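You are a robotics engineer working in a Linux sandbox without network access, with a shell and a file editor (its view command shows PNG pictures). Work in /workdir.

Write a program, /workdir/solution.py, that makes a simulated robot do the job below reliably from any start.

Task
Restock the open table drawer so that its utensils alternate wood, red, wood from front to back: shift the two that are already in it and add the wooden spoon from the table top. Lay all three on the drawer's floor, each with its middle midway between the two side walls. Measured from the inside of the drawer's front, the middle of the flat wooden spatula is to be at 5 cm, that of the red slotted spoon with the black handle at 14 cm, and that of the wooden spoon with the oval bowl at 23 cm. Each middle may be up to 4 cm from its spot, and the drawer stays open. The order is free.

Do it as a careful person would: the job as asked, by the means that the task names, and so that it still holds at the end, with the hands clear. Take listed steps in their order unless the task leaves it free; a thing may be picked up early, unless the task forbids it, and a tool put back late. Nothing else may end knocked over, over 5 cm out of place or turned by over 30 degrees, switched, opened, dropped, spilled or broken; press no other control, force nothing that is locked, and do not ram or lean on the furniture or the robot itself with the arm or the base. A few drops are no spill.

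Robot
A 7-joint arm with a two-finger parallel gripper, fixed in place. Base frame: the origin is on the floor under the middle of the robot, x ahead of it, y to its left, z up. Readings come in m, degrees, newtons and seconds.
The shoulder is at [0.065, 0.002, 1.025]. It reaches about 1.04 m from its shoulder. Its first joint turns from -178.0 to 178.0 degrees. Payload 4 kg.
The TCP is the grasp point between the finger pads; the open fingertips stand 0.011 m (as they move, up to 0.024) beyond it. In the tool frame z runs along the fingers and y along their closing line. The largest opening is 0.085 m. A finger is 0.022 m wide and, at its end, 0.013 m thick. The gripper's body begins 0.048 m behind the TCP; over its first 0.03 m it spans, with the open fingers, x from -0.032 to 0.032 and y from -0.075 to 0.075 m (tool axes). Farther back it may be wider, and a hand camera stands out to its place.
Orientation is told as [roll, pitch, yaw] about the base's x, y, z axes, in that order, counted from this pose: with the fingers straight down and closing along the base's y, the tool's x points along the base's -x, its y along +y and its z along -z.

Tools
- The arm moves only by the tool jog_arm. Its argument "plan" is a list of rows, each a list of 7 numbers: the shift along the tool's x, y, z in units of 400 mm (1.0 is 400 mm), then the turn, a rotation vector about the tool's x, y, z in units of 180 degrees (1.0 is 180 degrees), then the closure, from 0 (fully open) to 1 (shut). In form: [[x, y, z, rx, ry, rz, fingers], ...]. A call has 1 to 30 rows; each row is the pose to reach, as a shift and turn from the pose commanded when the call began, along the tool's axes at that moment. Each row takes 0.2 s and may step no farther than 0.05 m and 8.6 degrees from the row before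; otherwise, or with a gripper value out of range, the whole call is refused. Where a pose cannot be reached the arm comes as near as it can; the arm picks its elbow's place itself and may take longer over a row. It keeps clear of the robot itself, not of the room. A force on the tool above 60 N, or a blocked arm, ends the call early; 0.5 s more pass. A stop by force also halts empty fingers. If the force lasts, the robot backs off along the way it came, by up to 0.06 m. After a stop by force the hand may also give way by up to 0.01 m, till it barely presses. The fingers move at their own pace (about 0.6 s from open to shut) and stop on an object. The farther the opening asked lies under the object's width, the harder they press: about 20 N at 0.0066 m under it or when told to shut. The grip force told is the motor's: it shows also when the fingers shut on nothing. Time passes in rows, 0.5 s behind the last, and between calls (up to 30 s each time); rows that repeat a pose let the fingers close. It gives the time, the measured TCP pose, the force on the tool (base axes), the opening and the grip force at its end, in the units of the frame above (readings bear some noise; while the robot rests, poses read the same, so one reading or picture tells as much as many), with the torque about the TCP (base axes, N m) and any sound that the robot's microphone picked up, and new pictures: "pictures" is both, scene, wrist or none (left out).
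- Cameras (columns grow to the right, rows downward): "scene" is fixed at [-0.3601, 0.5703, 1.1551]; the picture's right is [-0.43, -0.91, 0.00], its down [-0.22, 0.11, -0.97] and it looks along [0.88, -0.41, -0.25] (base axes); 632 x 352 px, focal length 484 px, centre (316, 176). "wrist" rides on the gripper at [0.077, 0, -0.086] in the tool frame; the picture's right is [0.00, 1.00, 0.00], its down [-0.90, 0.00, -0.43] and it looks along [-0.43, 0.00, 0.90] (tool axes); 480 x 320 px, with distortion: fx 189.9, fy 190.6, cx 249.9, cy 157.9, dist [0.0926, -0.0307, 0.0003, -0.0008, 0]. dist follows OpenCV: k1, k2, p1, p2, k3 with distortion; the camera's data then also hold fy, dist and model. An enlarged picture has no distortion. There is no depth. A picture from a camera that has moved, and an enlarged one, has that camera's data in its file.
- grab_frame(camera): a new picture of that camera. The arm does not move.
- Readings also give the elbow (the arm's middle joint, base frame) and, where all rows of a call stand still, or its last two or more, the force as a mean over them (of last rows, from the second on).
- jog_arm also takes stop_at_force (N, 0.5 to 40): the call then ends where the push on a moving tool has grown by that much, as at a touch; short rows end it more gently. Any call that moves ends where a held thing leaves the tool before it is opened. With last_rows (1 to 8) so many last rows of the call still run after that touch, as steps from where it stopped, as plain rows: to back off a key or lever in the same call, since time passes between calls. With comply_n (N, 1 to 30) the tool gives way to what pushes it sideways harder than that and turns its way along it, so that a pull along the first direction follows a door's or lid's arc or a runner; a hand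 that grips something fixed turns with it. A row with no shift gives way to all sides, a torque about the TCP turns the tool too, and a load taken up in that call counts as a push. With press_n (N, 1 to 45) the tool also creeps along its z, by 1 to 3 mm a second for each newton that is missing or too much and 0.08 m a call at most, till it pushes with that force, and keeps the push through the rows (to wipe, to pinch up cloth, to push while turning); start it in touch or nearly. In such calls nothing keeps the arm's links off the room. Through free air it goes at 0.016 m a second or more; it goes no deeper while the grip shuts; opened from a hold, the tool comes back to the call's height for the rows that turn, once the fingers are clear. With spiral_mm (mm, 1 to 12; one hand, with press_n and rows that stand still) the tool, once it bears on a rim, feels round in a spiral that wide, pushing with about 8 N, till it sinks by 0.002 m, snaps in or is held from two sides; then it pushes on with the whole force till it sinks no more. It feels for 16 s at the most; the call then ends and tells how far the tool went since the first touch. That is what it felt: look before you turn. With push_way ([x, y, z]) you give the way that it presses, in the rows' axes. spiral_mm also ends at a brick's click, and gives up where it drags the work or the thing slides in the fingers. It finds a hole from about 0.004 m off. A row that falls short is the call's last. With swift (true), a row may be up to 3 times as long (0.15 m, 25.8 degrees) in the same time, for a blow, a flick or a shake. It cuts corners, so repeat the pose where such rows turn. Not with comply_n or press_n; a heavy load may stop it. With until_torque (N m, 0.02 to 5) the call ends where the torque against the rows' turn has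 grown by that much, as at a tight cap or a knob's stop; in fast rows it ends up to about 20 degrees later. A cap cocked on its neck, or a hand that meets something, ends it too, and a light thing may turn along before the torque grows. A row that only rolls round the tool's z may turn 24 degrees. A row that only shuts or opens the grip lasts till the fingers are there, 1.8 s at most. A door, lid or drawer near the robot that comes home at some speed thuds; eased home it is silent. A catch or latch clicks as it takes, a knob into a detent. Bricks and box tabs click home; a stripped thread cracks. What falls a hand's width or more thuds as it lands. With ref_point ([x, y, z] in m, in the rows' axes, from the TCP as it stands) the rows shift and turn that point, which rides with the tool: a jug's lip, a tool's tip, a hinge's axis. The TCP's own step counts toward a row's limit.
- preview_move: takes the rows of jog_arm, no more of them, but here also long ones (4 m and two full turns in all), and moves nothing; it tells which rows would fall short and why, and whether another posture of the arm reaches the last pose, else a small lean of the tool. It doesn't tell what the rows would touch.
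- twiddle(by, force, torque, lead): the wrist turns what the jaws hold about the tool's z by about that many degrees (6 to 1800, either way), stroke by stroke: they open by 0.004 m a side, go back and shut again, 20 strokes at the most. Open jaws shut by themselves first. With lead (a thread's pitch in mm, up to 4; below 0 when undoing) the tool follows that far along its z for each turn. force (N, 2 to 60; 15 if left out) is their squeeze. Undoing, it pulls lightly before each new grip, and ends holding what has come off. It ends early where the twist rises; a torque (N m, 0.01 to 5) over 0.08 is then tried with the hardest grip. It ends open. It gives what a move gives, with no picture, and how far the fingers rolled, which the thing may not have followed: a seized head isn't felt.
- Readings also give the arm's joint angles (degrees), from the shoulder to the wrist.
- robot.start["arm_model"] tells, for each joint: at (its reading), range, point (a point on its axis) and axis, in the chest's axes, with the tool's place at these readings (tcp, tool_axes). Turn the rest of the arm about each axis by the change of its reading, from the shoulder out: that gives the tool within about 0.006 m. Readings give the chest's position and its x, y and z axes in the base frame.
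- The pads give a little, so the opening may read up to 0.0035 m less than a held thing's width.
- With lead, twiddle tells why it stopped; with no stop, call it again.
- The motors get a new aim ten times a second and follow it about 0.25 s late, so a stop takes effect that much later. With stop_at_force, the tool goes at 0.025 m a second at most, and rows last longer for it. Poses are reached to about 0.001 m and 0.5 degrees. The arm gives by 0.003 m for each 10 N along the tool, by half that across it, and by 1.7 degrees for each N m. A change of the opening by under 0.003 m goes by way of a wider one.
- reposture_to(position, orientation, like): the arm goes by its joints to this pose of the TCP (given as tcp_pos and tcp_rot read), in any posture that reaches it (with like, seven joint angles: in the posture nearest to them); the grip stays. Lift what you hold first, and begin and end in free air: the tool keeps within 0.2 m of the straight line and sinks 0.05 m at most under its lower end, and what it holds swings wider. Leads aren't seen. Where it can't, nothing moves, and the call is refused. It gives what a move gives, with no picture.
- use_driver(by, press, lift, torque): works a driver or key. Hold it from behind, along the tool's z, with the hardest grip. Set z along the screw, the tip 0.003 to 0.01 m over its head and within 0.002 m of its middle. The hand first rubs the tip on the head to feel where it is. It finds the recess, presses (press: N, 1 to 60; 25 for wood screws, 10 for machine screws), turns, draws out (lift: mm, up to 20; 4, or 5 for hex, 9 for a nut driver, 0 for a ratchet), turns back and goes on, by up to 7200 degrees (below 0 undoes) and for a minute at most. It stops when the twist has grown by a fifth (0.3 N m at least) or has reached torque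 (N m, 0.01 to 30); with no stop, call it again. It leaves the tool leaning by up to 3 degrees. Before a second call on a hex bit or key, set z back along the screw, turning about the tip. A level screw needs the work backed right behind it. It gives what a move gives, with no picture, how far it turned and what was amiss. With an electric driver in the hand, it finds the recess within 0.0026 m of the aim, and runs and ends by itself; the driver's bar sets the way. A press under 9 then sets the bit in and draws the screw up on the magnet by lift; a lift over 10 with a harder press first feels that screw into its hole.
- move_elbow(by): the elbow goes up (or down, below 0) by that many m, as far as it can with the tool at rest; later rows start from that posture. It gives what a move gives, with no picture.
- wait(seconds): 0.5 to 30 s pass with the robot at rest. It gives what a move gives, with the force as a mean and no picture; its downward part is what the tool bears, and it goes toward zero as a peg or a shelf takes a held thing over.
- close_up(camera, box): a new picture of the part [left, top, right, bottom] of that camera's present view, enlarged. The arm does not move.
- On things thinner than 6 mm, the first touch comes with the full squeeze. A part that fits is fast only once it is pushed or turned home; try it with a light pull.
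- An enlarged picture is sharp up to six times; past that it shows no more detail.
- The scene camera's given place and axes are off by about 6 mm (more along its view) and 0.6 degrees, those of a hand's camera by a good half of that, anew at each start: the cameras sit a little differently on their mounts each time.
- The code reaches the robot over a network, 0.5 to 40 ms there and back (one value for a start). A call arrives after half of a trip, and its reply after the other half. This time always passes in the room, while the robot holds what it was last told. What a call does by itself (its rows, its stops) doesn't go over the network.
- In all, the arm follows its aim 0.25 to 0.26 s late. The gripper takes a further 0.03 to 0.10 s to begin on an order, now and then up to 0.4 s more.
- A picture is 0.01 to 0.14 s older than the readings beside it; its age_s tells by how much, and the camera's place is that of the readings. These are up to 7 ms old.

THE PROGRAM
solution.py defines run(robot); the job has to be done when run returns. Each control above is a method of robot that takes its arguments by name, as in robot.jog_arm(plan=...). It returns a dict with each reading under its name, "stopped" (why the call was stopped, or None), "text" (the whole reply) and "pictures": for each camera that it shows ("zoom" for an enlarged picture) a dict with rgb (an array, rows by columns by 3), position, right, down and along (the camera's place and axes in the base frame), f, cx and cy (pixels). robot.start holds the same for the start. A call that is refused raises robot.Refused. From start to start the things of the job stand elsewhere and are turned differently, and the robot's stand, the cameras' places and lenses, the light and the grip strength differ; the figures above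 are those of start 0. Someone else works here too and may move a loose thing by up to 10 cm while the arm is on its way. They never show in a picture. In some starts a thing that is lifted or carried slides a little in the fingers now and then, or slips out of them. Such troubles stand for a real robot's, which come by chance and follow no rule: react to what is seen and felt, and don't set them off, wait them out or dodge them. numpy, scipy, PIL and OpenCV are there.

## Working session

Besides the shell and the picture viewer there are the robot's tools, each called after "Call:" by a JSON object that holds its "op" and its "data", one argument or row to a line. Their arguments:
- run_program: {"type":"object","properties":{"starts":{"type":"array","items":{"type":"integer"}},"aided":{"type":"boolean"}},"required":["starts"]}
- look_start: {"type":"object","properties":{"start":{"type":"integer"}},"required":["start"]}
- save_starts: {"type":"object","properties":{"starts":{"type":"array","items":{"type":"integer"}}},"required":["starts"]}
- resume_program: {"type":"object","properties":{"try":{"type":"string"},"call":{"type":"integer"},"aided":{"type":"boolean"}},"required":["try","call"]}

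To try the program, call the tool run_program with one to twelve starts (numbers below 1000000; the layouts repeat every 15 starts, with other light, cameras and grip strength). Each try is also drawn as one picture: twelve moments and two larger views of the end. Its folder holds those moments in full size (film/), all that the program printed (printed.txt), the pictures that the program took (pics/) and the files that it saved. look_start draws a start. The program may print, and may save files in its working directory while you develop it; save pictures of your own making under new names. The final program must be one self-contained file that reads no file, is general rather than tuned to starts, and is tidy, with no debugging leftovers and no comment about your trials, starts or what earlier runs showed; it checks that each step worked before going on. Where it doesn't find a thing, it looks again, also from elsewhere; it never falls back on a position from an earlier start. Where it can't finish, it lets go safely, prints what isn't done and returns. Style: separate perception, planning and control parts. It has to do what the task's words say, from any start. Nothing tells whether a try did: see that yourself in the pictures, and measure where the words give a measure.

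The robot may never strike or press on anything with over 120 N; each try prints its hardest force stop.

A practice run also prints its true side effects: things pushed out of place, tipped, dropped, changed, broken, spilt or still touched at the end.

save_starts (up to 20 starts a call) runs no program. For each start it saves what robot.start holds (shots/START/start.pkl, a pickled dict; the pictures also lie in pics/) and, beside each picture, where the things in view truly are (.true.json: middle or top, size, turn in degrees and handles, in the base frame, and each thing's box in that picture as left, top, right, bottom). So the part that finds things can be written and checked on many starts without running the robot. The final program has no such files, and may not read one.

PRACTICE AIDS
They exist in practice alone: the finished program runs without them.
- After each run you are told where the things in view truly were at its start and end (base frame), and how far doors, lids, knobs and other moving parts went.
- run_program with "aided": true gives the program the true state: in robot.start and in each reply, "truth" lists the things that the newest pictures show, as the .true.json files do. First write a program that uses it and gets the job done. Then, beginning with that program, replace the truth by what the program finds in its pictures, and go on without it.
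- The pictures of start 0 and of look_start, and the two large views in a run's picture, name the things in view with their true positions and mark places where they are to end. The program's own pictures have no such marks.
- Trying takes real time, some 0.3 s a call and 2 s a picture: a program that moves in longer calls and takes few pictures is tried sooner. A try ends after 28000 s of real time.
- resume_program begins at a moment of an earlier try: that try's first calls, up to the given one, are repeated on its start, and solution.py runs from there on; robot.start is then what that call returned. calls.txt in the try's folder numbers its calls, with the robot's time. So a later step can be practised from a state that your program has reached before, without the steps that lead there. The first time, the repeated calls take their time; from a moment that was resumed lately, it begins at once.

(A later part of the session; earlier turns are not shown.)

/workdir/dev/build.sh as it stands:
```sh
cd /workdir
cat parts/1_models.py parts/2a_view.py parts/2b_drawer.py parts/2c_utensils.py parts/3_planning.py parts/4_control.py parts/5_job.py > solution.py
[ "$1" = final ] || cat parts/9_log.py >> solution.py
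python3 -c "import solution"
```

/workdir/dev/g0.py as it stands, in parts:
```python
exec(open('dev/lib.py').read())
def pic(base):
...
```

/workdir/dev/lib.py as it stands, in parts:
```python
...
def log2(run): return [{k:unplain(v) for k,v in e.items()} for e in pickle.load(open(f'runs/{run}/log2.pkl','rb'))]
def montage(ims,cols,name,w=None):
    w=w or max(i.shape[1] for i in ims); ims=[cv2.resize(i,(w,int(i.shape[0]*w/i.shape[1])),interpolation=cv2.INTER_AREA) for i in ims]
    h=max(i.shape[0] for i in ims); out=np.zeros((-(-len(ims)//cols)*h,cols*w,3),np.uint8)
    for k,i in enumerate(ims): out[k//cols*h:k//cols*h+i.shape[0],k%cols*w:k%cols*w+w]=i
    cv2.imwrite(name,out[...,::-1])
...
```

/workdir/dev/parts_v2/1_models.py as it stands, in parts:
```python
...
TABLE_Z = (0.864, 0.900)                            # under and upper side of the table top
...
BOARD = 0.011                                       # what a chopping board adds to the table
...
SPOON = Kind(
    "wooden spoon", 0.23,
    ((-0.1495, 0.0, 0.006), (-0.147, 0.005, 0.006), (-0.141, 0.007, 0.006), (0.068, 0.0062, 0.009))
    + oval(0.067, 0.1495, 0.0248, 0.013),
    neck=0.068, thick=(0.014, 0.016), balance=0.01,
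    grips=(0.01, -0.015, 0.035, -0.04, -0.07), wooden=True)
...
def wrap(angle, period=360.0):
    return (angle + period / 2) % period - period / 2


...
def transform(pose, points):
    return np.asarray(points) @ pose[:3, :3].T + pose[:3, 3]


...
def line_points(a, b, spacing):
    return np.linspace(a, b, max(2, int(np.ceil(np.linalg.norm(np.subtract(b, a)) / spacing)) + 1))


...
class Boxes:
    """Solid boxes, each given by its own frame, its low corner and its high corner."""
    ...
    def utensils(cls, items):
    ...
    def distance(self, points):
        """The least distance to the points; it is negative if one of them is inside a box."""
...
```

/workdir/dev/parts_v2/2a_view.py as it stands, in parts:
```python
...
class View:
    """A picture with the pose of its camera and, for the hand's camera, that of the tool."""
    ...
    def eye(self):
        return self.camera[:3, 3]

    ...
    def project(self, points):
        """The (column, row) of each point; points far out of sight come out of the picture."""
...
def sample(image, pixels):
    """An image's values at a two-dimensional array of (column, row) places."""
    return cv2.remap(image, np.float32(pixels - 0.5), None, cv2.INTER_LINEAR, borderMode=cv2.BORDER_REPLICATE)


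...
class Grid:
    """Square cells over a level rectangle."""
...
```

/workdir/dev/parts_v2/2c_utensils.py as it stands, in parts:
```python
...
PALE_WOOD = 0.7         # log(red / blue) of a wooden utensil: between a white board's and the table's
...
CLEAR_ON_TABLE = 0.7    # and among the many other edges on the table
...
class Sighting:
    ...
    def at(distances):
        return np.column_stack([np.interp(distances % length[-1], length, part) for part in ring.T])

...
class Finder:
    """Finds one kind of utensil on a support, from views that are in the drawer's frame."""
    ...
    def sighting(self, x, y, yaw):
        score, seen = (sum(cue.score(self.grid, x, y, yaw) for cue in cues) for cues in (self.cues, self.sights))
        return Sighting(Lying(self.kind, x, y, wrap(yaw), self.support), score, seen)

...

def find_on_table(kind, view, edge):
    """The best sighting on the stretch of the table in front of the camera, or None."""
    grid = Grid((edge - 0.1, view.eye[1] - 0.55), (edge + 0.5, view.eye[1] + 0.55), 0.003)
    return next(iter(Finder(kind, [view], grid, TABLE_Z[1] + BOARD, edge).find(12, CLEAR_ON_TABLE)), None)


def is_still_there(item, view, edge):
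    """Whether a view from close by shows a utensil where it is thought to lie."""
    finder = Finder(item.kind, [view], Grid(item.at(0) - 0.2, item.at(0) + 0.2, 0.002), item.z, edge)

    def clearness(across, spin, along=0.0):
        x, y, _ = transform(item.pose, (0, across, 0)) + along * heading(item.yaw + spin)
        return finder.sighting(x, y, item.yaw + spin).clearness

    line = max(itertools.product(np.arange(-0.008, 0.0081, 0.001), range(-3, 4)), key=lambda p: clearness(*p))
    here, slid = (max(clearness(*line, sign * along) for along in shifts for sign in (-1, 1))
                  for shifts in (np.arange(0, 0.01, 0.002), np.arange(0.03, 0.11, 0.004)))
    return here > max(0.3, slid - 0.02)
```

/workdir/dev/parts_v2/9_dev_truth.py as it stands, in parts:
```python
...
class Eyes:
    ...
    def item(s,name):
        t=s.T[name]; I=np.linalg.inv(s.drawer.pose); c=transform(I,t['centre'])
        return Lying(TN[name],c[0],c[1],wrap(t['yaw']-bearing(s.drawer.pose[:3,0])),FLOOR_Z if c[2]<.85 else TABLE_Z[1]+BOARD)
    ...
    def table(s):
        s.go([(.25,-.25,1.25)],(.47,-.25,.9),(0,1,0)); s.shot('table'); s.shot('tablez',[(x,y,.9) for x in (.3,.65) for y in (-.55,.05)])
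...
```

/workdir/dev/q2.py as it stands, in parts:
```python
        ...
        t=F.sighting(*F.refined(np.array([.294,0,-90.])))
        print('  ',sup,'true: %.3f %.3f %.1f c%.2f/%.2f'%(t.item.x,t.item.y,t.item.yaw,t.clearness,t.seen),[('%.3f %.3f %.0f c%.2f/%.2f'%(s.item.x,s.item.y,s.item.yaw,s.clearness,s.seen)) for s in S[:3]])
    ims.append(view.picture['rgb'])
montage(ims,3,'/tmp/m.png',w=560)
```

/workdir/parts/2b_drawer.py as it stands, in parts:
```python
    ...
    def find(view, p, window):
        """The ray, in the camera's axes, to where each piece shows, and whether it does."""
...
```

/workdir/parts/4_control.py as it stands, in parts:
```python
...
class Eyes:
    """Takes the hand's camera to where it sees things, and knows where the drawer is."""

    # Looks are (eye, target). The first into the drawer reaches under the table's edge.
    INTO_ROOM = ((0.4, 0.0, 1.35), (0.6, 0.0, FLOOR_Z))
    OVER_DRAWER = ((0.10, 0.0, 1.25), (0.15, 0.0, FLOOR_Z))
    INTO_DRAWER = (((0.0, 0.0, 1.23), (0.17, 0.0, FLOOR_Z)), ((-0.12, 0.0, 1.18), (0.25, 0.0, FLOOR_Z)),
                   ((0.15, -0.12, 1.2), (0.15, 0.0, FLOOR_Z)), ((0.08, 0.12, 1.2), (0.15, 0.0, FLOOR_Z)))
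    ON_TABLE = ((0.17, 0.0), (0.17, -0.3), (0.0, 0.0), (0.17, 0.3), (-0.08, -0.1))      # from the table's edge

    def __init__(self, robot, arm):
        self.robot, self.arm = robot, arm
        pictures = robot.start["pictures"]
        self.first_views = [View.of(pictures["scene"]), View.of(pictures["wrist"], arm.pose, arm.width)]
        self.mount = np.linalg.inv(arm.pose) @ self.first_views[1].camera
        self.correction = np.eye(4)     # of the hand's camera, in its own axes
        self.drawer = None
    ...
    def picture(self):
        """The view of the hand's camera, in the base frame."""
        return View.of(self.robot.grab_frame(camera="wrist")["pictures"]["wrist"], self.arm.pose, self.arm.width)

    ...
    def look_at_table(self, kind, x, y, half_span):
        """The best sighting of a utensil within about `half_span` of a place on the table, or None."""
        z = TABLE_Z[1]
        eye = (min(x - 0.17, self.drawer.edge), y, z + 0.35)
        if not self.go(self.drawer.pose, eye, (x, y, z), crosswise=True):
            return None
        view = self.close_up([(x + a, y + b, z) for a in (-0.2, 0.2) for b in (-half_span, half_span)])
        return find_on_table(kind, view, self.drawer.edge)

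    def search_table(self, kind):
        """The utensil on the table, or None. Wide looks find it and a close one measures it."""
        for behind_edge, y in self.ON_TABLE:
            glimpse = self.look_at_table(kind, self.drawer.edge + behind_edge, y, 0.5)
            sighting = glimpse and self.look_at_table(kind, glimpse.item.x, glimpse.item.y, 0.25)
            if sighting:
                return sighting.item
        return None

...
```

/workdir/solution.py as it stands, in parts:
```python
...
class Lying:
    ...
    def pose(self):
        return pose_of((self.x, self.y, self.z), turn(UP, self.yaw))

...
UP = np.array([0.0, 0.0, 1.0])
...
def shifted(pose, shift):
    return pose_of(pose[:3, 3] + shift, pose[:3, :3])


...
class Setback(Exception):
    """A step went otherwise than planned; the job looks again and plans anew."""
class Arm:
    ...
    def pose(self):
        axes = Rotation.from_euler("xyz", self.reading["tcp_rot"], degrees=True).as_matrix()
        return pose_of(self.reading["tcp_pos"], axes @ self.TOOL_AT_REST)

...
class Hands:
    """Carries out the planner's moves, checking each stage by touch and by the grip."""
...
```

Call:
{"op": "run_program", "data": {
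  "starts": [402,400,404,407,409,411,405,403],
  "aided": true
}}

```text
start 402: the program ran to its end; ended at 241 s after 136 calls; force stops 0; side effects: none; picture: runs/032_start402/film.png
truly, at the start (base frame, m): wooden spatula middle [0.395, 0.435, 0.759], turned -90.0 degrees; spoon drawer top [0.463, 0.435, 0.754], turned -90.0 degrees; slotted spoon middle [0.54, 0.416, 0.765], turned -91.0 degrees; wooden spoon middle [0.724, 0.173, 0.919], turned -90.0 degrees
truly, at the end (base frame, m): wooden spatula middle [0.395, 0.435, 0.759], turned -90.0 degrees; spoon drawer top [0.463, 0.435, 0.754], turned -90.0 degrees; slotted spoon middle [0.54, 0.416, 0.765], turned -91.0 degrees; wooden spoon middle [0.548, 0.461, 0.908], turned -91.0 degrees; second table drawer middle [0.404, 0.435, 0.782], slid to 0.33 (shut 0.0, open 0.33)
truly, parts that move: second table drawer slides from 0 (shut) to 330 (open) mm: 330 at the start, 330 to 330 on the way, 330 at the end; third table drawer slides from 0 (shut) to 330 (open) mm: 0 at the start, 0 to 0 on the way, 0 at the end
setback stopped in row 3: the held thing left the tool; the commanded pose is now the measured one
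target 0.319 truth (0.4647, -0.2597, 0.919, -90.7) found [  0.462  -0.259 -90.554]
target 0.289 truth (0.2863, 0.0274, 0.908, -90.7) found None

start 400: the program crashed; ended at 36 s after 16 calls; force stops 0; side effects: none; picture: runs/032_start400/film.png
truly, at the start (base frame, m): wooden spatula middle [0.495, 0.235, 0.759], turned -90.0 degrees; spoon drawer top [0.563, 0.235, 0.754], turned -90.0 degrees; slotted spoon middle [0.646, 0.258, 0.765], turned 63.0 degrees; wooden spoon middle [0.824, -0.027, 0.919], turned -90.0 degrees; second table drawer middle [0.504, 0.235, 0.782], slid to 0.33 (shut 0.0, open 0.33)
truly, at the end (base frame, m): wooden spatula middle [0.495, 0.235, 0.759], turned -90.0 degrees; spoon drawer top [0.563, 0.235, 0.754], turned -90.0 degrees; slotted spoon middle [0.646, 0.258, 0.765], turned 63.0 degrees; wooden spoon middle [0.824, -0.027, 0.919], turned -90.0 degrees; worn chopping board middle [0.824, -0.027, 0.906], turned -93.0 degrees; non-slip mat middle [0.858, 0.088, 0.901], turned -85.0 degrees
truly, parts that move: second table drawer slides from 0 (shut) to 330 (open) mm: 330 at the start, 330 to 330 on the way, 330 at the end
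Traceback (most recent call last):
  File "solution.py", line 1560, in run
    hands.move([shifted(m.contact,HOVER*UP)]); hands.grasp(m)
                        ^
UnboundLocalError: cannot access local variable 'm' where it is not associated with a value

start 404: the program ran to its end; ended at 180 s after 129 calls; force stops 0; side effects: none; picture: runs/032_start404/film.png
truly, at the start (base frame, m): wooden spatula middle [0.145, 0.585, 0.759], turned -90.0 degrees; spoon drawer top [0.213, 0.585, 0.754], turned -90.0 degrees; slotted spoon middle [0.276, 0.623, 0.765], turned 111.0 degrees; wooden spoon middle [0.474, 0.323, 0.919], turned -90.0 degrees; second table drawer middle [0.154, 0.585, 0.782], slid to 0.33 (shut 0.0, open 0.33); worn chopping board middle [0.474, 0.323, 0.906], turned -93.0 degrees
truly, at the end (base frame, m): wooden spatula middle [0.145, 0.585, 0.759], turned -90.0 degrees; spoon drawer top [0.213, 0.585, 0.754], turned -90.0 degrees; slotted spoon middle [0.276, 0.623, 0.765], turned 111.0 degrees; wooden spoon middle [0.304, 0.605, 0.908], turned -92.0 degrees; second table drawer middle [0.154, 0.585, 0.782], slid to 0.33 (shut 0.0, open 0.33)
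truly, parts that move: second table drawer slides from 0 (shut) to 330 (open) mm: 330 at the start, 330 to 330 on the way, 330 at the end; third table drawer slides from 0 (shut) to 330 (open) mm: 0 at the start, 0 to 0 on the way, 0 at the end
target 0.333 truth (0.3229, -0.0116, 0.909, -92.2) found [ 3.2000e-01 -7.0000e-03 -9.2095e+01]
target 0.289 truth (0.292, 0.0205, 0.908, -92.2) found [ 2.8800e-01  2.4000e-02 -9.2288e+01]

start 407: the program ran to its end; ended at 244 s after 138 calls; force stops 0; side effects: none; picture: runs/032_start407/film.png
truly, at the start (base frame, m): wooden spatula middle [0.445, 0.311, 0.759], turned -135.0 degrees; spoon drawer top [0.494, 0.263, 0.754], turned -135.0 degrees; slotted spoon middle [0.567, 0.194, 0.765], turned 14.0 degrees; wooden spoon middle [0.493, -0.107, 0.919], turned -135.0 degrees; worn chopping board middle [0.493, -0.107, 0.906], turned -138.0 degrees; non-slip mat middle [0.598, -0.049, 0.901], turned -130.0 degrees
truly, at the end (base frame, m): wooden spatula middle [0.445, 0.311, 0.759], turned -135.0 degrees; spoon drawer top [0.494, 0.263, 0.754], turned -135.0 degrees; slotted spoon middle [0.567, 0.194, 0.765], turned 14.0 degrees; wooden spoon middle [0.554, 0.193, 0.908], turned -136.0 degrees; second table drawer middle [0.452, 0.305, 0.782], slid to 0.33 (shut 0.0, open 0.33)
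truly, parts that move: second table drawer slides from 0 (shut) to 330 (open) mm: 330 at the start, 330 to 330 on the way, 330 at the end; tortilla press lever turns from -1 (shut) to 112 (open) degrees: 112 at the start, 112 to 112 on the way, 112 at the end; third table drawer slides from 0 (shut) to 330 (open) mm: 0 at the start, 0 to 0 on the way, 0 at the end
target 0.324 truth (0.321, -0.0013, 0.909, -91.0) found [ 3.1600e-01  2.0000e-03 -9.0883e+01]
target 0.293 truth (0.2942, -0.007, 0.908, -91.0) found [ 2.880e-01 -2.000e-03 -9.166e+01]

start 409: the program ran to its end; ended at 168 s after 124 calls; force stops 0; side effects: none; picture: runs/032_start409/film.png
truly, at the start (base frame, m): wooden spatula middle [0.685, -0.245, 0.759], turned 180.0 degrees; spoon drawer top [0.685, -0.313, 0.754], turned 180.0 degrees; slotted spoon middle [0.672, -0.378, 0.765], turned -166.0 degrees; wooden spoon middle [0.423, -0.574, 0.919], turned 180.0 degrees; third table drawer middle [0.11, -0.584, 0.782], slid to 0.0 (shut 0.0, open 0.33); worn chopping board middle [0.423, -0.574, 0.906], turned 177.0 degrees
truly, at the end (base frame, m): wooden spatula middle [0.685, -0.245, 0.759], turned 180.0 degrees; spoon drawer top [0.685, -0.313, 0.754], turned 180.0 degrees; slotted spoon middle [0.672, -0.378, 0.765], turned -166.0 degrees; wooden spoon middle [0.695, -0.4, 0.908], turned -180.0 degrees; second table drawer middle [0.685, -0.254, 0.782], slid to 0.33 (shut 0.0, open 0.33)
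truly, parts that move: third table drawer slides from 0 (shut) to 330 (open) mm: 0 at the start, 0 to 0 on the way, 0 at the end; second table drawer slides from 0 (shut) to 330 (open) mm: 330 at the start, 330 to 330 on the way, 330 at the end
setback stopped in row 1: the held thing left the tool; the commanded pose is now the measured one
target 0.310 truth (0.4598, -0.2602, 0.919, -89.8) found [  0.457  -0.26  -89.453]
target 0.289 truth (0.2888, 0.0112, 0.908, -89.8) found [ 2.8100e-01  1.5000e-02 -9.0751e+01]

start 411: the program ran to its end; ended at 175 s after 125 calls; force stops 0; side effects: none; picture: runs/032_start411/film.png
truly, at the start (base frame, m): wooden spatula middle [0.195, 0.585, 0.759], turned -90.0 degrees; spoon drawer top [0.263, 0.585, 0.754], turned -90.0 degrees; slotted spoon middle [0.359, 0.597, 0.765], turned 93.0 degrees; wooden spoon middle [0.524, 0.323, 0.919], turned -90.0 degrees
truly, at the end (base frame, m): wooden spatula middle [0.195, 0.585, 0.759], turned -90.0 degrees; spoon drawer top [0.263, 0.585, 0.754], turned -90.0 degrees; slotted spoon middle [0.359, 0.597, 0.765], turned 93.0 degrees; wooden spoon middle [0.358, 0.587, 0.908], turned -91.0 degrees; second table drawer middle [0.204, 0.585, 0.782], slid to 0.33 (shut 0.0, open 0.33)
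truly, parts that move: second table drawer slides from 0 (shut) to 330 (open) mm: 330 at the start, 330 to 330 on the way, 330 at the end; third table drawer slides from 0 (shut) to 330 (open) mm: 0 at the start, 0 to 0 on the way, 0 at the end
target 0.333 truth (0.3236, -0.0073, 0.909, -91.2) found [ 3.180e-01 -6.000e-03 -9.185e+01]
target 0.293 truth (0.2957, 0.0008, 0.908, -91.2) found [ 2.9200e-01  7.0000e-03 -9.1717e+01]

start 405: the program crashed; ended at 30 s after 16 calls; force stops 0; side effects: none; picture: runs/032_start405/film.png
truly, at the start (base frame, m): wooden spatula middle [0.396, 0.304, 0.759], turned -45.0 degrees; spoon drawer top [0.444, 0.352, 0.754], turned -45.0 degrees; slotted spoon middle [0.536, 0.439, 0.765], turned -70.0 degrees; wooden spoon middle [0.814, 0.352, 0.919], turned -45.0 degrees; second table drawer middle [0.402, 0.31, 0.782], slid to 0.33 (shut 0.0, open 0.33)
truly, at the end (base frame, m): wooden spatula middle [0.396, 0.304, 0.759], turned -45.0 degrees; spoon drawer top [0.444, 0.352, 0.754], turned -45.0 degrees; slotted spoon middle [0.536, 0.439, 0.765], turned -70.0 degrees; wooden spoon middle [0.814, 0.352, 0.919], turned -45.0 degrees; worn chopping board middle [0.814, 0.352, 0.906], turned -48.0 degrees; non-slip mat middle [0.756, 0.457, 0.901], turned -40.0 degrees
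truly, parts that move: second table drawer slides from 0 (shut) to 330 (open) mm: 330 at the start, 330 to 330 on the way, 330 at the end
Traceback (most recent call last):
  File "solution.py", line 1560, in run
    hands.move([shifted(m.contact,HOVER*UP)]); hands.grasp(m)
                        ^
UnboundLocalError: cannot access local variable 'm' where it is not associated with a value

start 403: the program ran to its end; ended at 207 s after 120 calls; force stops 0; side effects: none; picture: runs/032_start403/film.png
truly, at the start (base frame, m): wooden spatula middle [0.445, 0.385, 0.759], turned -90.0 degrees; spoon drawer top [0.513, 0.385, 0.754], turned -90.0 degrees; slotted spoon middle [0.615, 0.399, 0.765], turned -71.0 degrees; wooden spoon middle [0.774, 0.123, 0.919], turned -90.0 degrees
truly, at the end (base frame, m): wooden spatula middle [0.445, 0.385, 0.759], turned -90.0 degrees; spoon drawer top [0.513, 0.385, 0.754], turned -90.0 degrees; slotted spoon middle [0.615, 0.399, 0.765], turned -71.0 degrees; wooden spoon middle [0.635, 0.396, 0.909], turned -91.0 degrees; second table drawer middle [0.454, 0.385, 0.782], slid to 0.33 (shut 0.0, open 0.33); non-slip mat middle [0.808, 0.238, 0.901], turned -85.0 degrees; worn chopping board middle [0.774, 0.123, 0.906], turned -93.0 degrees
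truly, parts that move: second table drawer slides from 0 (shut) to 330 (open) mm: 330 at the start, 330 to 330 on the way, 330 at the end; third table drawer slides from 0 (shut) to 330 (open) mm: 0 at the start, 0 to 0 on the way, 0 at the end
target 0.328 truth (0.3245, 0.0121, 0.909, -90.8) found [ 3.1700e-01  1.4000e-02 -9.1931e+01]
setback the wooden spoon isn't where it was
target 0.292 truth (0.3245, 0.0121, 0.909, -90.8) found [ 3.170e-01  1.500e-02 -9.194e+01]
```

```bash
cd /workdir && cat > dev/q3.py <<'EOF'
exec(open('dev/lib.py').read())
ims=[]
for f in sorted(glob.glob('runs/032*/edge.pkl')):
    for e in pickle.load(open(f,'rb')):
        t=e['truth']
        if t is None or t[0]>.4: continue
        view=View(**e['view']); edge=e['edge']
        grid = Grid((edge - 0.1, view.eye[1] - 0.3), (edge + 0.2, view.eye[1] + 0.3), 0.003)
        out=''
        for sup in (.911,.9):
            F=Finder(SPOON,[view],grid,sup,edge); S=F.find(6,0); s=S[0]
            out+=' | %+.3f %+.3f %+.0f c%.2f/%.2f'%(s.item.x-t[0],s.item.y-t[1],wrap(s.item.yaw-t[3]),s.clearness,s.seen)
        print(f[9:17],'%.3f'%t[0],int(e['cw']),e['off'],view.eye.round(2),abs(view.camera[1,0]).round(1),out,flush=True)
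        if t[0]<.29: ims.append(view.picture['rgb'])
montage(ims,4,'/tmp/m.png',w=420)
EOF
python3 dev/q3.py
```

```text
start402 0.286 1 0.17 [ 0.13 -0.    1.25] 1.0  | -0.005 +0.007 -2 c0.60/1.00 | +0.001 +0.000 -0 c0.60/1.00
start402 0.286 1 0.25 [ 0.05 -0.    1.25] 1.0  | -0.003 +0.083 +179 c0.62/1.00 | +0.004 +0.088 +179 c0.65/1.00
start402 0.286 1 0.12 [ 0.18 -0.    1.18] 1.0  | -0.004 +0.004 -1 c0.58/1.00 | +0.001 +0.001 -0 c0.60/1.00
start402 0.286 0 0.17 [ 0.13 -0.    1.25] 0.0  | -0.005 +0.004 -1 c0.61/1.00 | +0.001 +0.001 -0 c0.63/1.00
start402 0.286 0 0.25 [ 0.05 -0.    1.25] 0.0  | -0.007 +0.004 -1 c0.55/1.00 | +0.003 +0.085 +179 c0.75/0.76
start402 0.286 0 0.12 [ 0.18 -0.    1.18] 0.0  | -0.004 +0.004 -1 c0.60/0.93 | -0.000 +0.001 -0 c0.64/0.95
start403 0.325 1 0.17 [ 0.09 -0.03  1.23] 1.0  | -0.008 +0.001 -1 c0.81/1.00 | -0.001 +0.001 -1 c0.78/1.00
start403 0.325 1 0.25 [0.04 0.   1.25] 1.0  | -0.009 +0.003 -1 c0.74/1.00 | +0.001 +0.001 +1 c0.73/1.00
start403 0.325 1 0.12 [ 0.14 -0.03  1.17] 1.0  | -0.008 +0.003 -1 c0.82/1.00 | -0.001 +0.001 -1 c0.79/1.00
start403 0.325 0 0.17 [ 0.09 -0.03  1.23] 0.1  | -0.007 -0.000 -1 c0.81/1.00 | +0.001 -0.001 -1 c0.78/1.00
start403 0.325 0 0.25 [ 0.04 -0.    1.25] 0.0  | -0.007 +0.002 -1 c0.74/1.00 | +0.004 +0.000 +0 c0.72/1.00
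start403 0.325 0 0.12 [ 0.14 -0.03  1.17] 0.1  | -0.007 +0.000 -1 c0.81/1.00 | +0.001 -0.002 -1 c0.77/1.00
start403 0.325 1 0.17 [ 0.13 -0.    1.25] 1.0  | -0.004 +0.002 -1 c0.86/1.00 | +0.002 -0.001 -1 c0.84/1.00
start403 0.325 1 0.25 [ 0.05 -0.    1.25] 1.0  | -0.006 +0.003 -1 c0.74/1.00 | +0.004 +0.001 +0 c0.72/1.00
start403 0.325 1 0.12 [0.18 0.   1.18] 1.0  | -0.003 +0.002 -1 c0.87/1.00 | +0.003 -0.000 -1 c0.84/1.00
start403 0.325 0 0.17 [ 0.09 -0.03  1.23] 0.0  | -0.007 -0.001 -1 c0.81/1.00 | +0.001 -0.002 -1 c0.78/1.00
start403 0.325 0 0.25 [0.04 0.   1.25] 0.0  | -0.008 +0.000 -1 c0.73/1.00 | +0.003 -0.000 +0 c0.72/1.00
start403 0.325 0 0.12 [ 0.14 -0.03  1.17] 0.1  | -0.007 +0.001 -1 c0.80/1.00 | +0.001 -0.002 -1 c0.76/1.00
start404 0.323 1 0.17 [ 0.12 -0.05  1.23] 1.0  | -0.006 +0.004 -0 c0.77/1.00 | -0.000 +0.001 -0 c0.77/1.00
start404 0.323 1 0.25 [ 0.05 -0.05  1.23] 1.0  | -0.009 +0.003 -1 c0.73/1.00 | +0.001 +0.002 -0 c0.66/1.00
start404 0.323 1 0.12 [ 0.17 -0.05  1.17] 1.0  | -0.006 +0.004 +0 c0.77/1.00 | +0.000 +0.001 -0 c0.77/1.00
start404 0.323 0 0.17 [0.13 0.   1.25] 0.0  | -0.004 +0.007 -0 c0.79/1.00 | +0.002 +0.003 -0 c0.80/1.00
start404 0.323 0 0.25 [0.05 0.   1.25] 0.0  | -0.007 +0.008 -0 c0.68/1.00 | +0.002 +0.004 -0 c0.66/1.00
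start404 0.323 0 0.12 [0.18 0.   1.18] 0.0  | -0.004 +0.008 -0 c0.81/1.00 | +0.002 +0.004 -0 c0.81/1.00
start404 0.292 1 0.17 [ 0.13 -0.    1.25] 1.0  | -0.004 +0.004 +0 c0.90/1.00 | +0.001 +0.002 -0 c0.93/1.00
start404 0.292 1 0.25 [ 0.05 -0.05  1.23] 1.0  | -0.006 +0.002 -0 c0.91/1.00 | +0.002 +0.001 -0 c0.92/1.00
start404 0.292 1 0.12 [0.18 0.   1.18] 1.0  | -0.004 +0.004 +0 c0.89/1.00 | +0.001 +0.001 -0 c0.92/1.00
start404 0.292 0 0.17 [0.13 0.   1.25] 0.0  | -0.005 +0.006 -0 c0.88/1.00 | +0.000 +0.003 -0 c0.90/1.00
start404 0.292 0 0.25 [0.05 0.   1.25] 0.0  | -0.008 +0.006 -0 c0.84/1.00 | +0.000 +0.003 -0 c0.85/1.00
start404 0.292 0 0.12 [0.18 0.   1.18] 0.0  | -0.004 +0.006 -1 c0.88/0.95 | +0.001 +0.002 -0 c0.89/0.97
start407 0.321 1 0.17 [ 0.13 -0.    1.24] 1.0  | -0.005 +0.004 -0 c0.85/1.00 | +0.001 +0.000 -0 c0.84/1.00
start407 0.321 1 0.25 [ 0.05 -0.    1.24] 1.0  | -0.007 +0.003 -0 c0.75/1.00 | +0.003 -0.000 +1 c0.71/1.00
start407 0.321 1 0.12 [ 0.18 -0.    1.17] 1.0  | -0.004 +0.005 +0 c0.87/1.00 | +0.001 -0.000 +0 c0.86/1.00
start407 0.321 0 0.17 [ 0.12 -0.04  1.22] 0.1  | -0.006 +0.002 -0 c0.85/1.00 | +0.001 -0.000 -0 c0.83/1.00
start407 0.321 0 0.25 [0.05 0.   1.24] 0.0  | -0.007 +0.004 -0 c0.76/1.00 | +0.002 +0.000 -0 c0.74/1.00
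start407 0.321 0 0.12 [0.18 0.   1.17] 0.0  | -0.006 +0.005 -0 c0.86/1.00 | +0.000 +0.001 -0 c0.87/1.00
start407 0.294 1 0.17 [ 0.13 -0.    1.24] 1.0  | -0.006 +0.006 -0 c0.75/1.00 | -0.000 +0.003 -0 c0.78/1.00
start407 0.294 1 0.25 [ 0.05 -0.    1.24] 1.0  | -0.008 +0.004 -1 c0.75/1.00 | -0.000 +0.001 -0 c0.76/1.00
start407 0.294 1 0.12 [ 0.18 -0.    1.17] 1.0  | -0.005 +0.007 -0 c0.75/1.00 | -0.000 +0.003 -1 c0.80/1.00
start407 0.294 0 0.17 [ 0.12 -0.04  1.22] 0.1  | -0.007 +0.003 -1 c0.73/1.00 | -0.001 +0.001 -1 c0.77/1.00
start407 0.294 0 0.25 [ 0.05 -0.    1.24] 0.0  | -0.009 +0.006 -1 c0.75/1.00 | -0.001 +0.003 -1 c0.76/1.00
start407 0.294 0 0.12 [ 0.18 -0.    1.17] 0.0  | -0.006 +0.007 -0 c0.77/1.00 | -0.002 +0.003 -1 c0.83/1.00
start409 0.289 1 0.17 [ 0.09 -0.09  1.22] 1.0  | -0.008 +0.002 -1 c0.92/1.00 | -0.001 +0.001 -1 c0.92/1.00
start409 0.289 1 0.25 [ 0.02 -0.09  1.22] 1.0  | -0.010 +0.001 -1 c0.84/1.00 | -0.000 +0.001 -1 c0.84/1.00
start409 0.289 1 0.12 [ 0.14 -0.09  1.16] 1.0  | -0.008 +0.001 -1 c0.91/1.00 | -0.001 +0.001 -1 c0.93/1.00
start409 0.289 0 0.17 [ 0.13 -0.    1.25] 0.0  | -0.006 +0.004 -1 c0.80/1.00 | -0.001 +0.002 -1 c0.82/1.00
start409 0.289 0 0.25 [0.04 0.   1.25] 0.0  | -0.009 +0.004 -1 c0.80/1.00 | -0.001 +0.001 -1 c0.80/1.00
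start409 0.289 0 0.12 [ 0.17 -0.    1.18] 0.0  | -0.006 +0.005 -1 c0.81/0.96 | -0.002 +0.002 -1 c0.84/0.98
start411 0.324 1 0.17 [ 0.11 -0.09  1.21] 1.0  | -0.007 +0.002 -1 c0.81/1.00 | +0.001 +0.002 -1 c0.79/1.00
start411 0.324 1 0.25 [ 0.05 -0.05  1.23] 1.0  | -0.008 +0.004 -1 c0.73/1.00 | +0.003 +0.003 +1 c0.69/1.00
start411 0.324 1 0.12 [ 0.16 -0.05  1.16] 1.0  | -0.005 +0.004 -1 c0.81/1.00 | +0.001 +0.002 -1 c0.80/1.00
start411 0.324 0 0.17 [0.12 0.   1.24] 0.0  | -0.005 +0.005 -0 c0.84/1.00 | +0.002 +0.002 -1 c0.82/1.00
start411 0.324 0 0.25 [ 0.04 -0.    1.24] 0.0  | -0.007 +0.007 -1 c0.71/1.00 | +0.004 +0.002 +0 c0.70/1.00
start411 0.324 0 0.12 [0.17 0.   1.17] 0.0  | -0.004 +0.007 -0 c0.83/1.00 | +0.001 +0.002 -1 c0.82/1.00
start411 0.296 1 0.17 [0.13 0.01 1.25] 1.0  | -0.004 +0.006 -0 c0.73/1.00 | +0.001 +0.001 -0 c0.77/1.00
start411 0.296 1 0.25 [0.05 0.01 1.25] 1.0  | -0.006 +0.004 -1 c0.72/1.00 | +0.001 +0.001 -1 c0.74/1.00
start411 0.296 1 0.12 [0.18 0.   1.18] 1.0  | -0.004 +0.006 -0 c0.73/1.00 | +0.001 +0.001 -1 c0.78/1.00
start411 0.296 0 0.17 [0.12 0.   1.24] 0.0  | -0.004 +0.005 -0 c0.74/1.00 | +0.001 +0.002 -1 c0.78/1.00
start411 0.296 0 0.25 [0.04 0.   1.24] 0.0  | -0.005 +0.005 +1 c0.74/1.00 | +0.002 +0.002 -1 c0.74/1.00
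start411 0.296 0 0.12 [0.17 0.   1.17] 0.0  | -0.004 +0.006 -0 c0.73/0.98 | +0.001 +0.002 -1 c0.78/1.00
```

View /tmp/m.png

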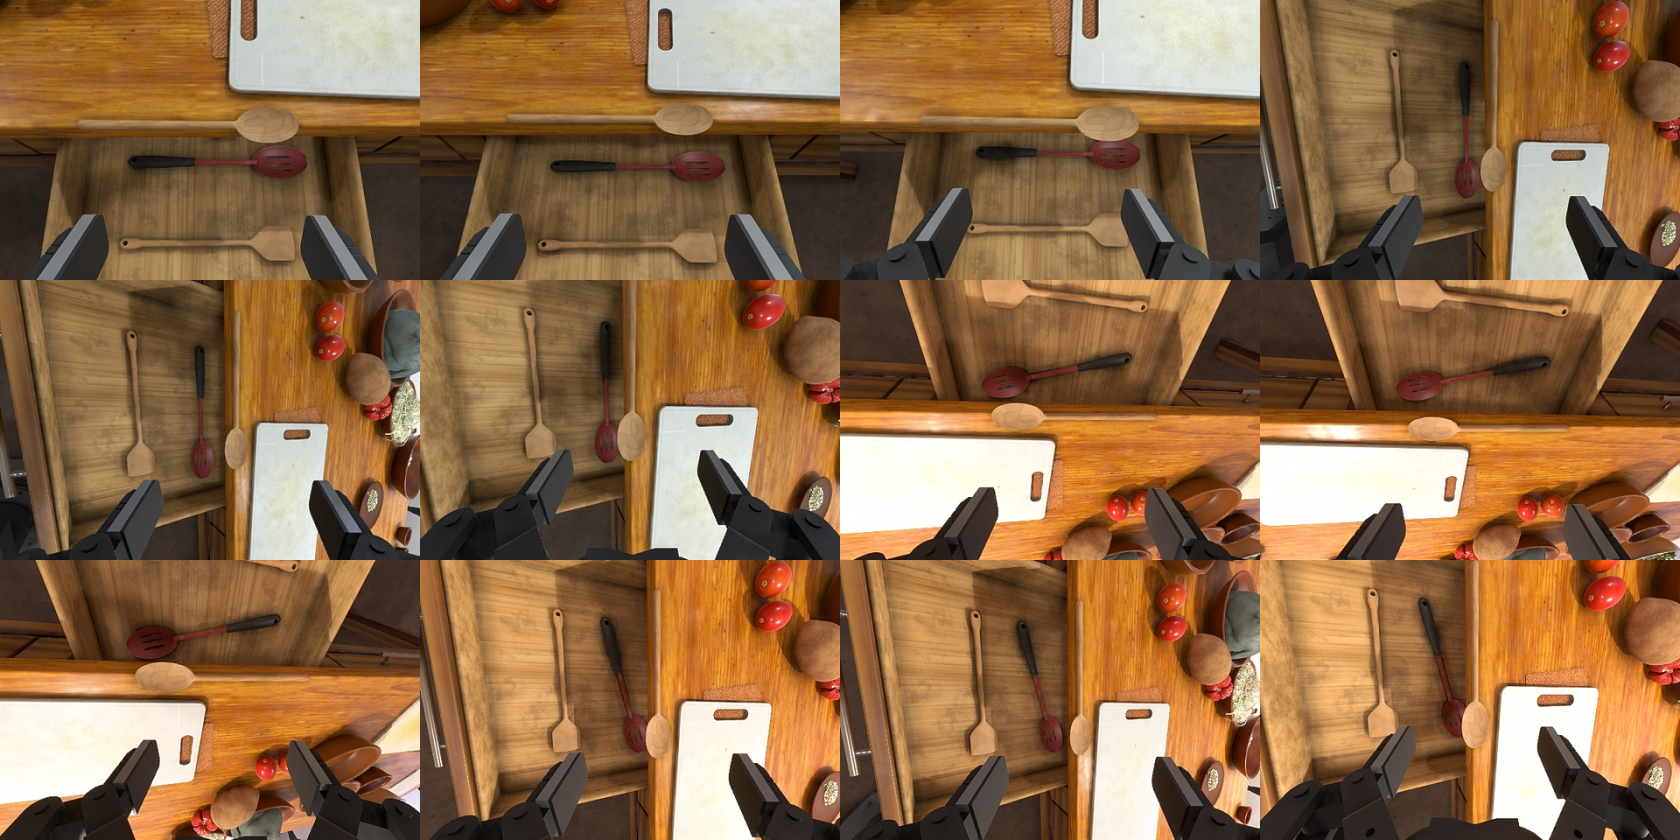

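```bash
cd /workdir && python3 - <<'EOF'
p='parts/2c_utensils.py'; s=open(p).read()
old=s[s.index("def find_on_table"):s.index("def is_still_there")]
new='''def is_on_board(item, view):
    """Whether the pale board, rather than the table's wood, shows beside a utensil's handle."""
    beside = transform(item.pose, [line_points((-0.14, y, 0), (0.06, y, 0), 0.01) for y in (-0.02, 0.02)])
    red, _, blue = np.log(sample(view.colours, view.project(beside)) + 6).T
    return np.mean(red - blue < PALE_WOOD) > 0.4


def find_on_table(kind, view, edge):
    """The utensil on the stretch of the table in front of the camera, or None.

    Its support is given as high as a board even on the bare table, since the fingers feel down for it.
    """
    grid = Grid((edge - 0.1, view.eye[1] - 0.55), (edge + 0.5, view.eye[1] + 0.55), 0.003)
    sightings = Finder(kind, [view], grid, TABLE_Z[1] + BOARD, edge).find(12, CLEAR_ON_TABLE)
    if not sightings:
        return None
    item = sightings[0].item
    ray = item.at(0) - view.eye
    x, y, _ = item.at(0) - (0.0 if is_on_board(item, view) else BOARD) * ray / ray[2]
    return replace(item, x=x, y=y)


'''
s=s.replace(old,new); open(p,'w').write(s)
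p='parts/4_control.py'; s=open(p).read()
s=s.replace('''        """The best sighting of a utensil within about `half_span` of a place on the table, or None."""''','''        """The utensil, if it lies within about `half_span` of a place on the table."""''')
s=s.replace('''            sighting = glimpse and self.look_at_table(kind, glimpse.item.x, glimpse.item.y, 0.25)
            if sighting:
                return sighting.item
''','''            item = glimpse and self.look_at_table(kind, glimpse.x, glimpse.y, 0.25)
            if item:
                return item
''')
s=s.replace("((0.17, 0.0), (0.17, -0.3), (0.0, 0.0), (0.17, 0.3), (-0.08, -0.1))      # from the table's edge","((0.17, 0.0), (0.17, -0.3), (0.03, 0.0), (0.17, 0.3), (0.0, -0.15))      # from the table's edge")
open(p,'w').write(s)
EOF
cat > dev/q4.py <<'EOF'
exec(open('dev/lib.py').read())
part=int(sys.argv[1])
if part==0:
  for f in sorted(glob.glob('runs/032*/edge.pkl')):
    for e in pickle.load(open(f,'rb')):
        t=e['truth']
        if t is None or e['off']!=.17: continue
        view=View(**e['view']); it=find_on_table(SPOON,view,e['edge'])
        out='None' if it is None else '%+.3f %+.3f board %s'%(it.x-t[0],it.y-t[1],is_on_board(it,view))
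        if t[0]>.4:
            edge=e['edge']; grid = Grid((edge - 0.1, view.eye[1] - 0.55), (edge + 0.5, view.eye[1] + 0.55), 0.003)
            out+=str([('%.3f %.3f %.0f c%.2f/%.2f'%(s.item.x,s.item.y,s.item.yaw,s.clearness,s.seen)) for s in Finder(SPOON,[view],grid,.911,edge).find(12,.5)])
        print(f[9:17],'%.3f'%t[0],out,flush=True)
runs=[f.split('/')[1] for f in sorted(glob.glob('runs/*/log2.pkl'))][-90:]
for r in runs[part::2]:
    for e in log2(r):
        if e['tag']!='find_on_table': continue
        k,view,edge=e['args']; grid = Grid((edge - 0.1, view.eye[1] - 0.55), (edge + 0.5, view.eye[1] + 0.55), 0.003)
        S=Finder(SPOON,[view],grid,.911,edge).find(12,0); b=S[0]
        rest=[s for s in S if b.clearness<.7 or not (Boxes.utensils([b.item]).distance(s.item.footprint)<.005)]
        w=max(rest,key=lambda s:s.clearness) if rest else None
        print('T',r,'%.3f %.3f c%.2f/%.2f'%(b.item.x,b.item.y,b.clearness,b.seen),is_on_board(b.item,view),'false',w and '%.2f/%.2f %.3f %.3f'%(w.clearness,w.seen,w.item.x,w.item.y),flush=True)
EOF
(timeout 560 python3 dev/q4.py 0 > /tmp/q40.txt 2>&1 & timeout 560 python3 dev/q4.py 1 > /tmp/q41.txt 2>&1; wait); grep -v '^T' /tmp/q40.txt; cat /tmp/q40.txt /tmp/q41.txt | grep '^T' | wc -l;  cat /tmp/q40.txt /tmp/q41.txt | grep '^T' | grep -v None | sort -k8,8r | head -14; echo; cat /tmp/q40.txt /tmp/q41.txt | grep '^T' | grep False | head -40
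```

```text
start402 0.465 -0.000 +0.002 board True['0.464 -0.178 90 c0.57/0.84', '0.464 -0.257 -90 c0.91/0.49', '0.464 -0.203 90 c0.56/0.77', '0.464 -0.250 88 c0.68/0.63', '0.464 -0.204 -90 c0.61/0.65']
start402 0.465 None[]
start402 0.286 None
start402 0.286 +0.003 +0.083 board False
start403 0.325 -0.001 +0.002 board False
start403 0.325 +0.000 +0.001 board False
start403 0.325 +0.003 +0.002 board False
start403 0.325 +0.000 -0.001 board False
start404 0.323 +0.000 +0.005 board False
start404 0.323 +0.002 +0.006 board False
start404 0.292 +0.001 +0.004 board False
start404 0.292 -0.000 +0.007 board False
start407 0.321 +0.001 +0.004 board False
start407 0.321 +0.001 +0.003 board False
start407 0.294 -0.001 +0.005 board False
start407 0.294 -0.001 +0.004 board False
start409 0.460 -0.005 +0.001 board True['0.455 -0.259 -89 c0.77/0.80', '0.317 -0.144 -102 c0.50/1.00']
start409 0.460 -0.007 +0.006 board True['0.453 -0.254 -89 c0.77/0.65']
start409 0.289 -0.001 +0.005 board False
start409 0.289 -0.001 +0.005 board False
start411 0.324 +0.001 +0.006 board False
start411 0.324 +0.002 +0.005 board False
start411 0.296 +0.001 +0.005 board False
start411 0.296 +0.001 +0.005 board False
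  File "/workdir/dev/q4.py", line 18, in <module>
    k,view,edge=e['args']; grid = Grid((edge - 0.1, view.eye[1] - 0.55), (edge + 0.5, view.eye[1] + 0.55), 0.003)
    ^^^^^^^^^^^
ValueError: too many values to unpack (expected 3)
2
Traceback (most recent call last):
Traceback (most recent call last):
```

```bash
cd /workdir && sed -i "s/^if part==0:/if part==2:/; s/k,view,edge=e\['args'\];/view=[a for a in e['args'] if isinstance(a,View)][0]; edge=e['drawer'].edge;/" dev/q4.py && (timeout 560 python3 dev/q4.py 0 > /tmp/q40.txt 2>&1 & timeout 560 python3 dev/q4.py 1 > /tmp/q41.txt 2>&1; wait); grep -v '^T' /tmp/q4[01].txt; cat /tmp/q40.txt /tmp/q41.txt | grep '^T ' > /tmp/q4.txt; wc -l /tmp/q4.txt;  grep -v None /tmp/q4.txt | sort -k8,8r | head -14; echo; grep False /tmp/q4.txt | head -40
```

```text
125 /tmp/q4.txt
T 010_start60 0.461 -0.160 c0.51/1.00 True false 0.93/0.49 0.461 -0.256
T 023_start127 0.290 -0.428 c0.57/1.00 True false 0.78/0.69 0.290 -0.008
T 010_start60 0.460 -0.156 c0.52/1.00 True false 0.70/0.70 0.586 -0.234
T 011_start64 0.457 -0.252 c0.85/0.80 True false 0.68/0.60 0.276 0.274
T 023_start127 0.288 0.000 c0.66/0.92 False false 0.66/0.92 0.288 0.000
T 012_start72 0.461 -0.262 c0.86/0.99 True false 0.63/0.63 0.294 -0.314
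T 011_start70 0.365 -0.259 c0.94/1.00 True false 0.62/0.90 0.294 -0.419
T 012_start73 0.462 -0.258 c0.90/1.00 True false 0.62/0.81 0.289 -0.442
T 010_start60 0.598 -0.116 c0.49/1.00 True false 0.62/0.73 0.595 -0.180
T 010_start60 0.247 -0.504 c0.60/0.88 False false 0.61/0.85 0.247 -0.500
T 010_start60 0.247 -0.508 c0.59/0.89 False false 0.61/0.85 0.247 -0.502
T 011_start75 0.362 -0.259 c0.93/1.00 True false 0.61/0.85 0.289 -0.449
T 011_start75 0.362 -0.254 c0.87/0.83 True false 0.61/0.69 0.293 -0.325
T 023_start127 0.290 0.003 c0.77/0.58 False false 0.61/0.65 0.294 -0.320

T 010_start50 0.266 0.255 c0.49/0.94 False false 0.52/0.65 0.264 0.292
T 010_start60 0.247 -0.504 c0.60/0.88 False false 0.61/0.85 0.247 -0.500
T 010_start60 0.648 0.318 c0.45/1.00 False false 0.45/1.00 0.648 0.318
T 010_start60 0.247 -0.508 c0.59/0.89 False false 0.61/0.85 0.247 -0.502
T 022_start126 0.326 -0.001 c0.91/0.73 False false 0.59/0.73 0.318 -0.330
T 022_start126 0.325 -0.001 c0.86/1.00 False false 0.48/0.90 0.265 0.165
T 010_start54 0.267 0.166 c0.47/1.00 False false 0.49/0.87 0.270 0.201
T 012_start69 0.318 -0.000 c0.86/1.00 False false 0.53/0.99 0.596 -0.203
T 012_start69 0.317 0.001 c0.85/1.00 False false None
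T 012_start77 0.352 -0.000 c0.84/0.93 False false 0.48/1.00 0.637 0.302
T 012_start77 0.351 -0.000 c0.83/1.00 False false None
T 012_start77 0.352 0.000 c0.83/1.00 False false 0.46/0.91 0.649 0.316
T 012_start77 0.351 -0.001 c0.83/1.00 False false None
T 022_start122 0.362 -0.001 c0.73/1.00 False false None
T 022_start122 0.362 0.000 c0.75/1.00 False false None
T 022_start125 0.348 -0.001 c0.78/0.88 False false 0.44/1.00 0.651 0.311
T 022_start125 0.349 -0.002 c0.85/1.00 False false None
T 023_start127 0.290 0.003 c0.77/0.58 False false 0.61/0.65 0.294 -0.320
T 023_start127 0.287 0.004 c0.75/1.00 False false None
T 023_start127 0.288 0.000 c0.66/0.92 False false 0.66/0.92 0.288 0.000
T 023_start127 0.284 0.001 c0.81/1.00 False false None
```

```bash
cd /workdir && cat > parts/9_edge2.py <<'EOF'


# ---- dev scenario: brush the edge (A) or leave the spoon on the brink (B) ----
_run2=run
def run(robot):
    seed=int(abs(robot.start['pictures']['wrist']['rgb'].astype(int).sum())); rng=np.random.default_rng(seed)
    todo=['B','A']
    ca,mv=Hands.carry,Hands.move
    def carry(self,plan):
        if plan.item.in_drawer or not todo: return ca(self,plan)
        mode=todo.pop(0); edge=self.eyes.drawer.edge
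        if mode=='A':
            low=rng.uniform(.010,.013)
            path=[shifted(p,-low*UP) if edge-.045<p[0,3]<edge+.02 and p[2,3]>.88 and i>2 else p for i,p in enumerate(plan.carry)]
            def move(self,path):
                try: return mv(self,path)
                except Setback as e: print('A stop',self.pose[:3,3].round(3),self.arm.reading['contact_force'],str(e)[:50]); raise
            Hands.move=move
            try: return ca(self,replace(plan,carry=path))
            finally: Hands.move=mv
        a=shifted(plan.contact,.02*UP); mid=(a@np.linalg.inv(plan.contact)@plan.item.pose)[:3,3]
        b=shifted(a,(rng.uniform(.289,.31)-mid[0],-mid[1]+rng.uniform(-.01,.03),0))
        try: self.move([a,b])
        except Setback: todo.insert(0,'B'); raise
        print('B left at',(b@np.linalg.inv(plan.contact)@plan.item.pose)[:3,3].round(3))
        raise Setback('left on purpose')
    Hands.carry=carry
    try: _run2(robot)
    finally: Hands.carry=ca
EOF
sh dev/build.sh && cat parts/9_edge2.py >> solution.py && python3 -c "import solution"
```

```text
(no output)
```

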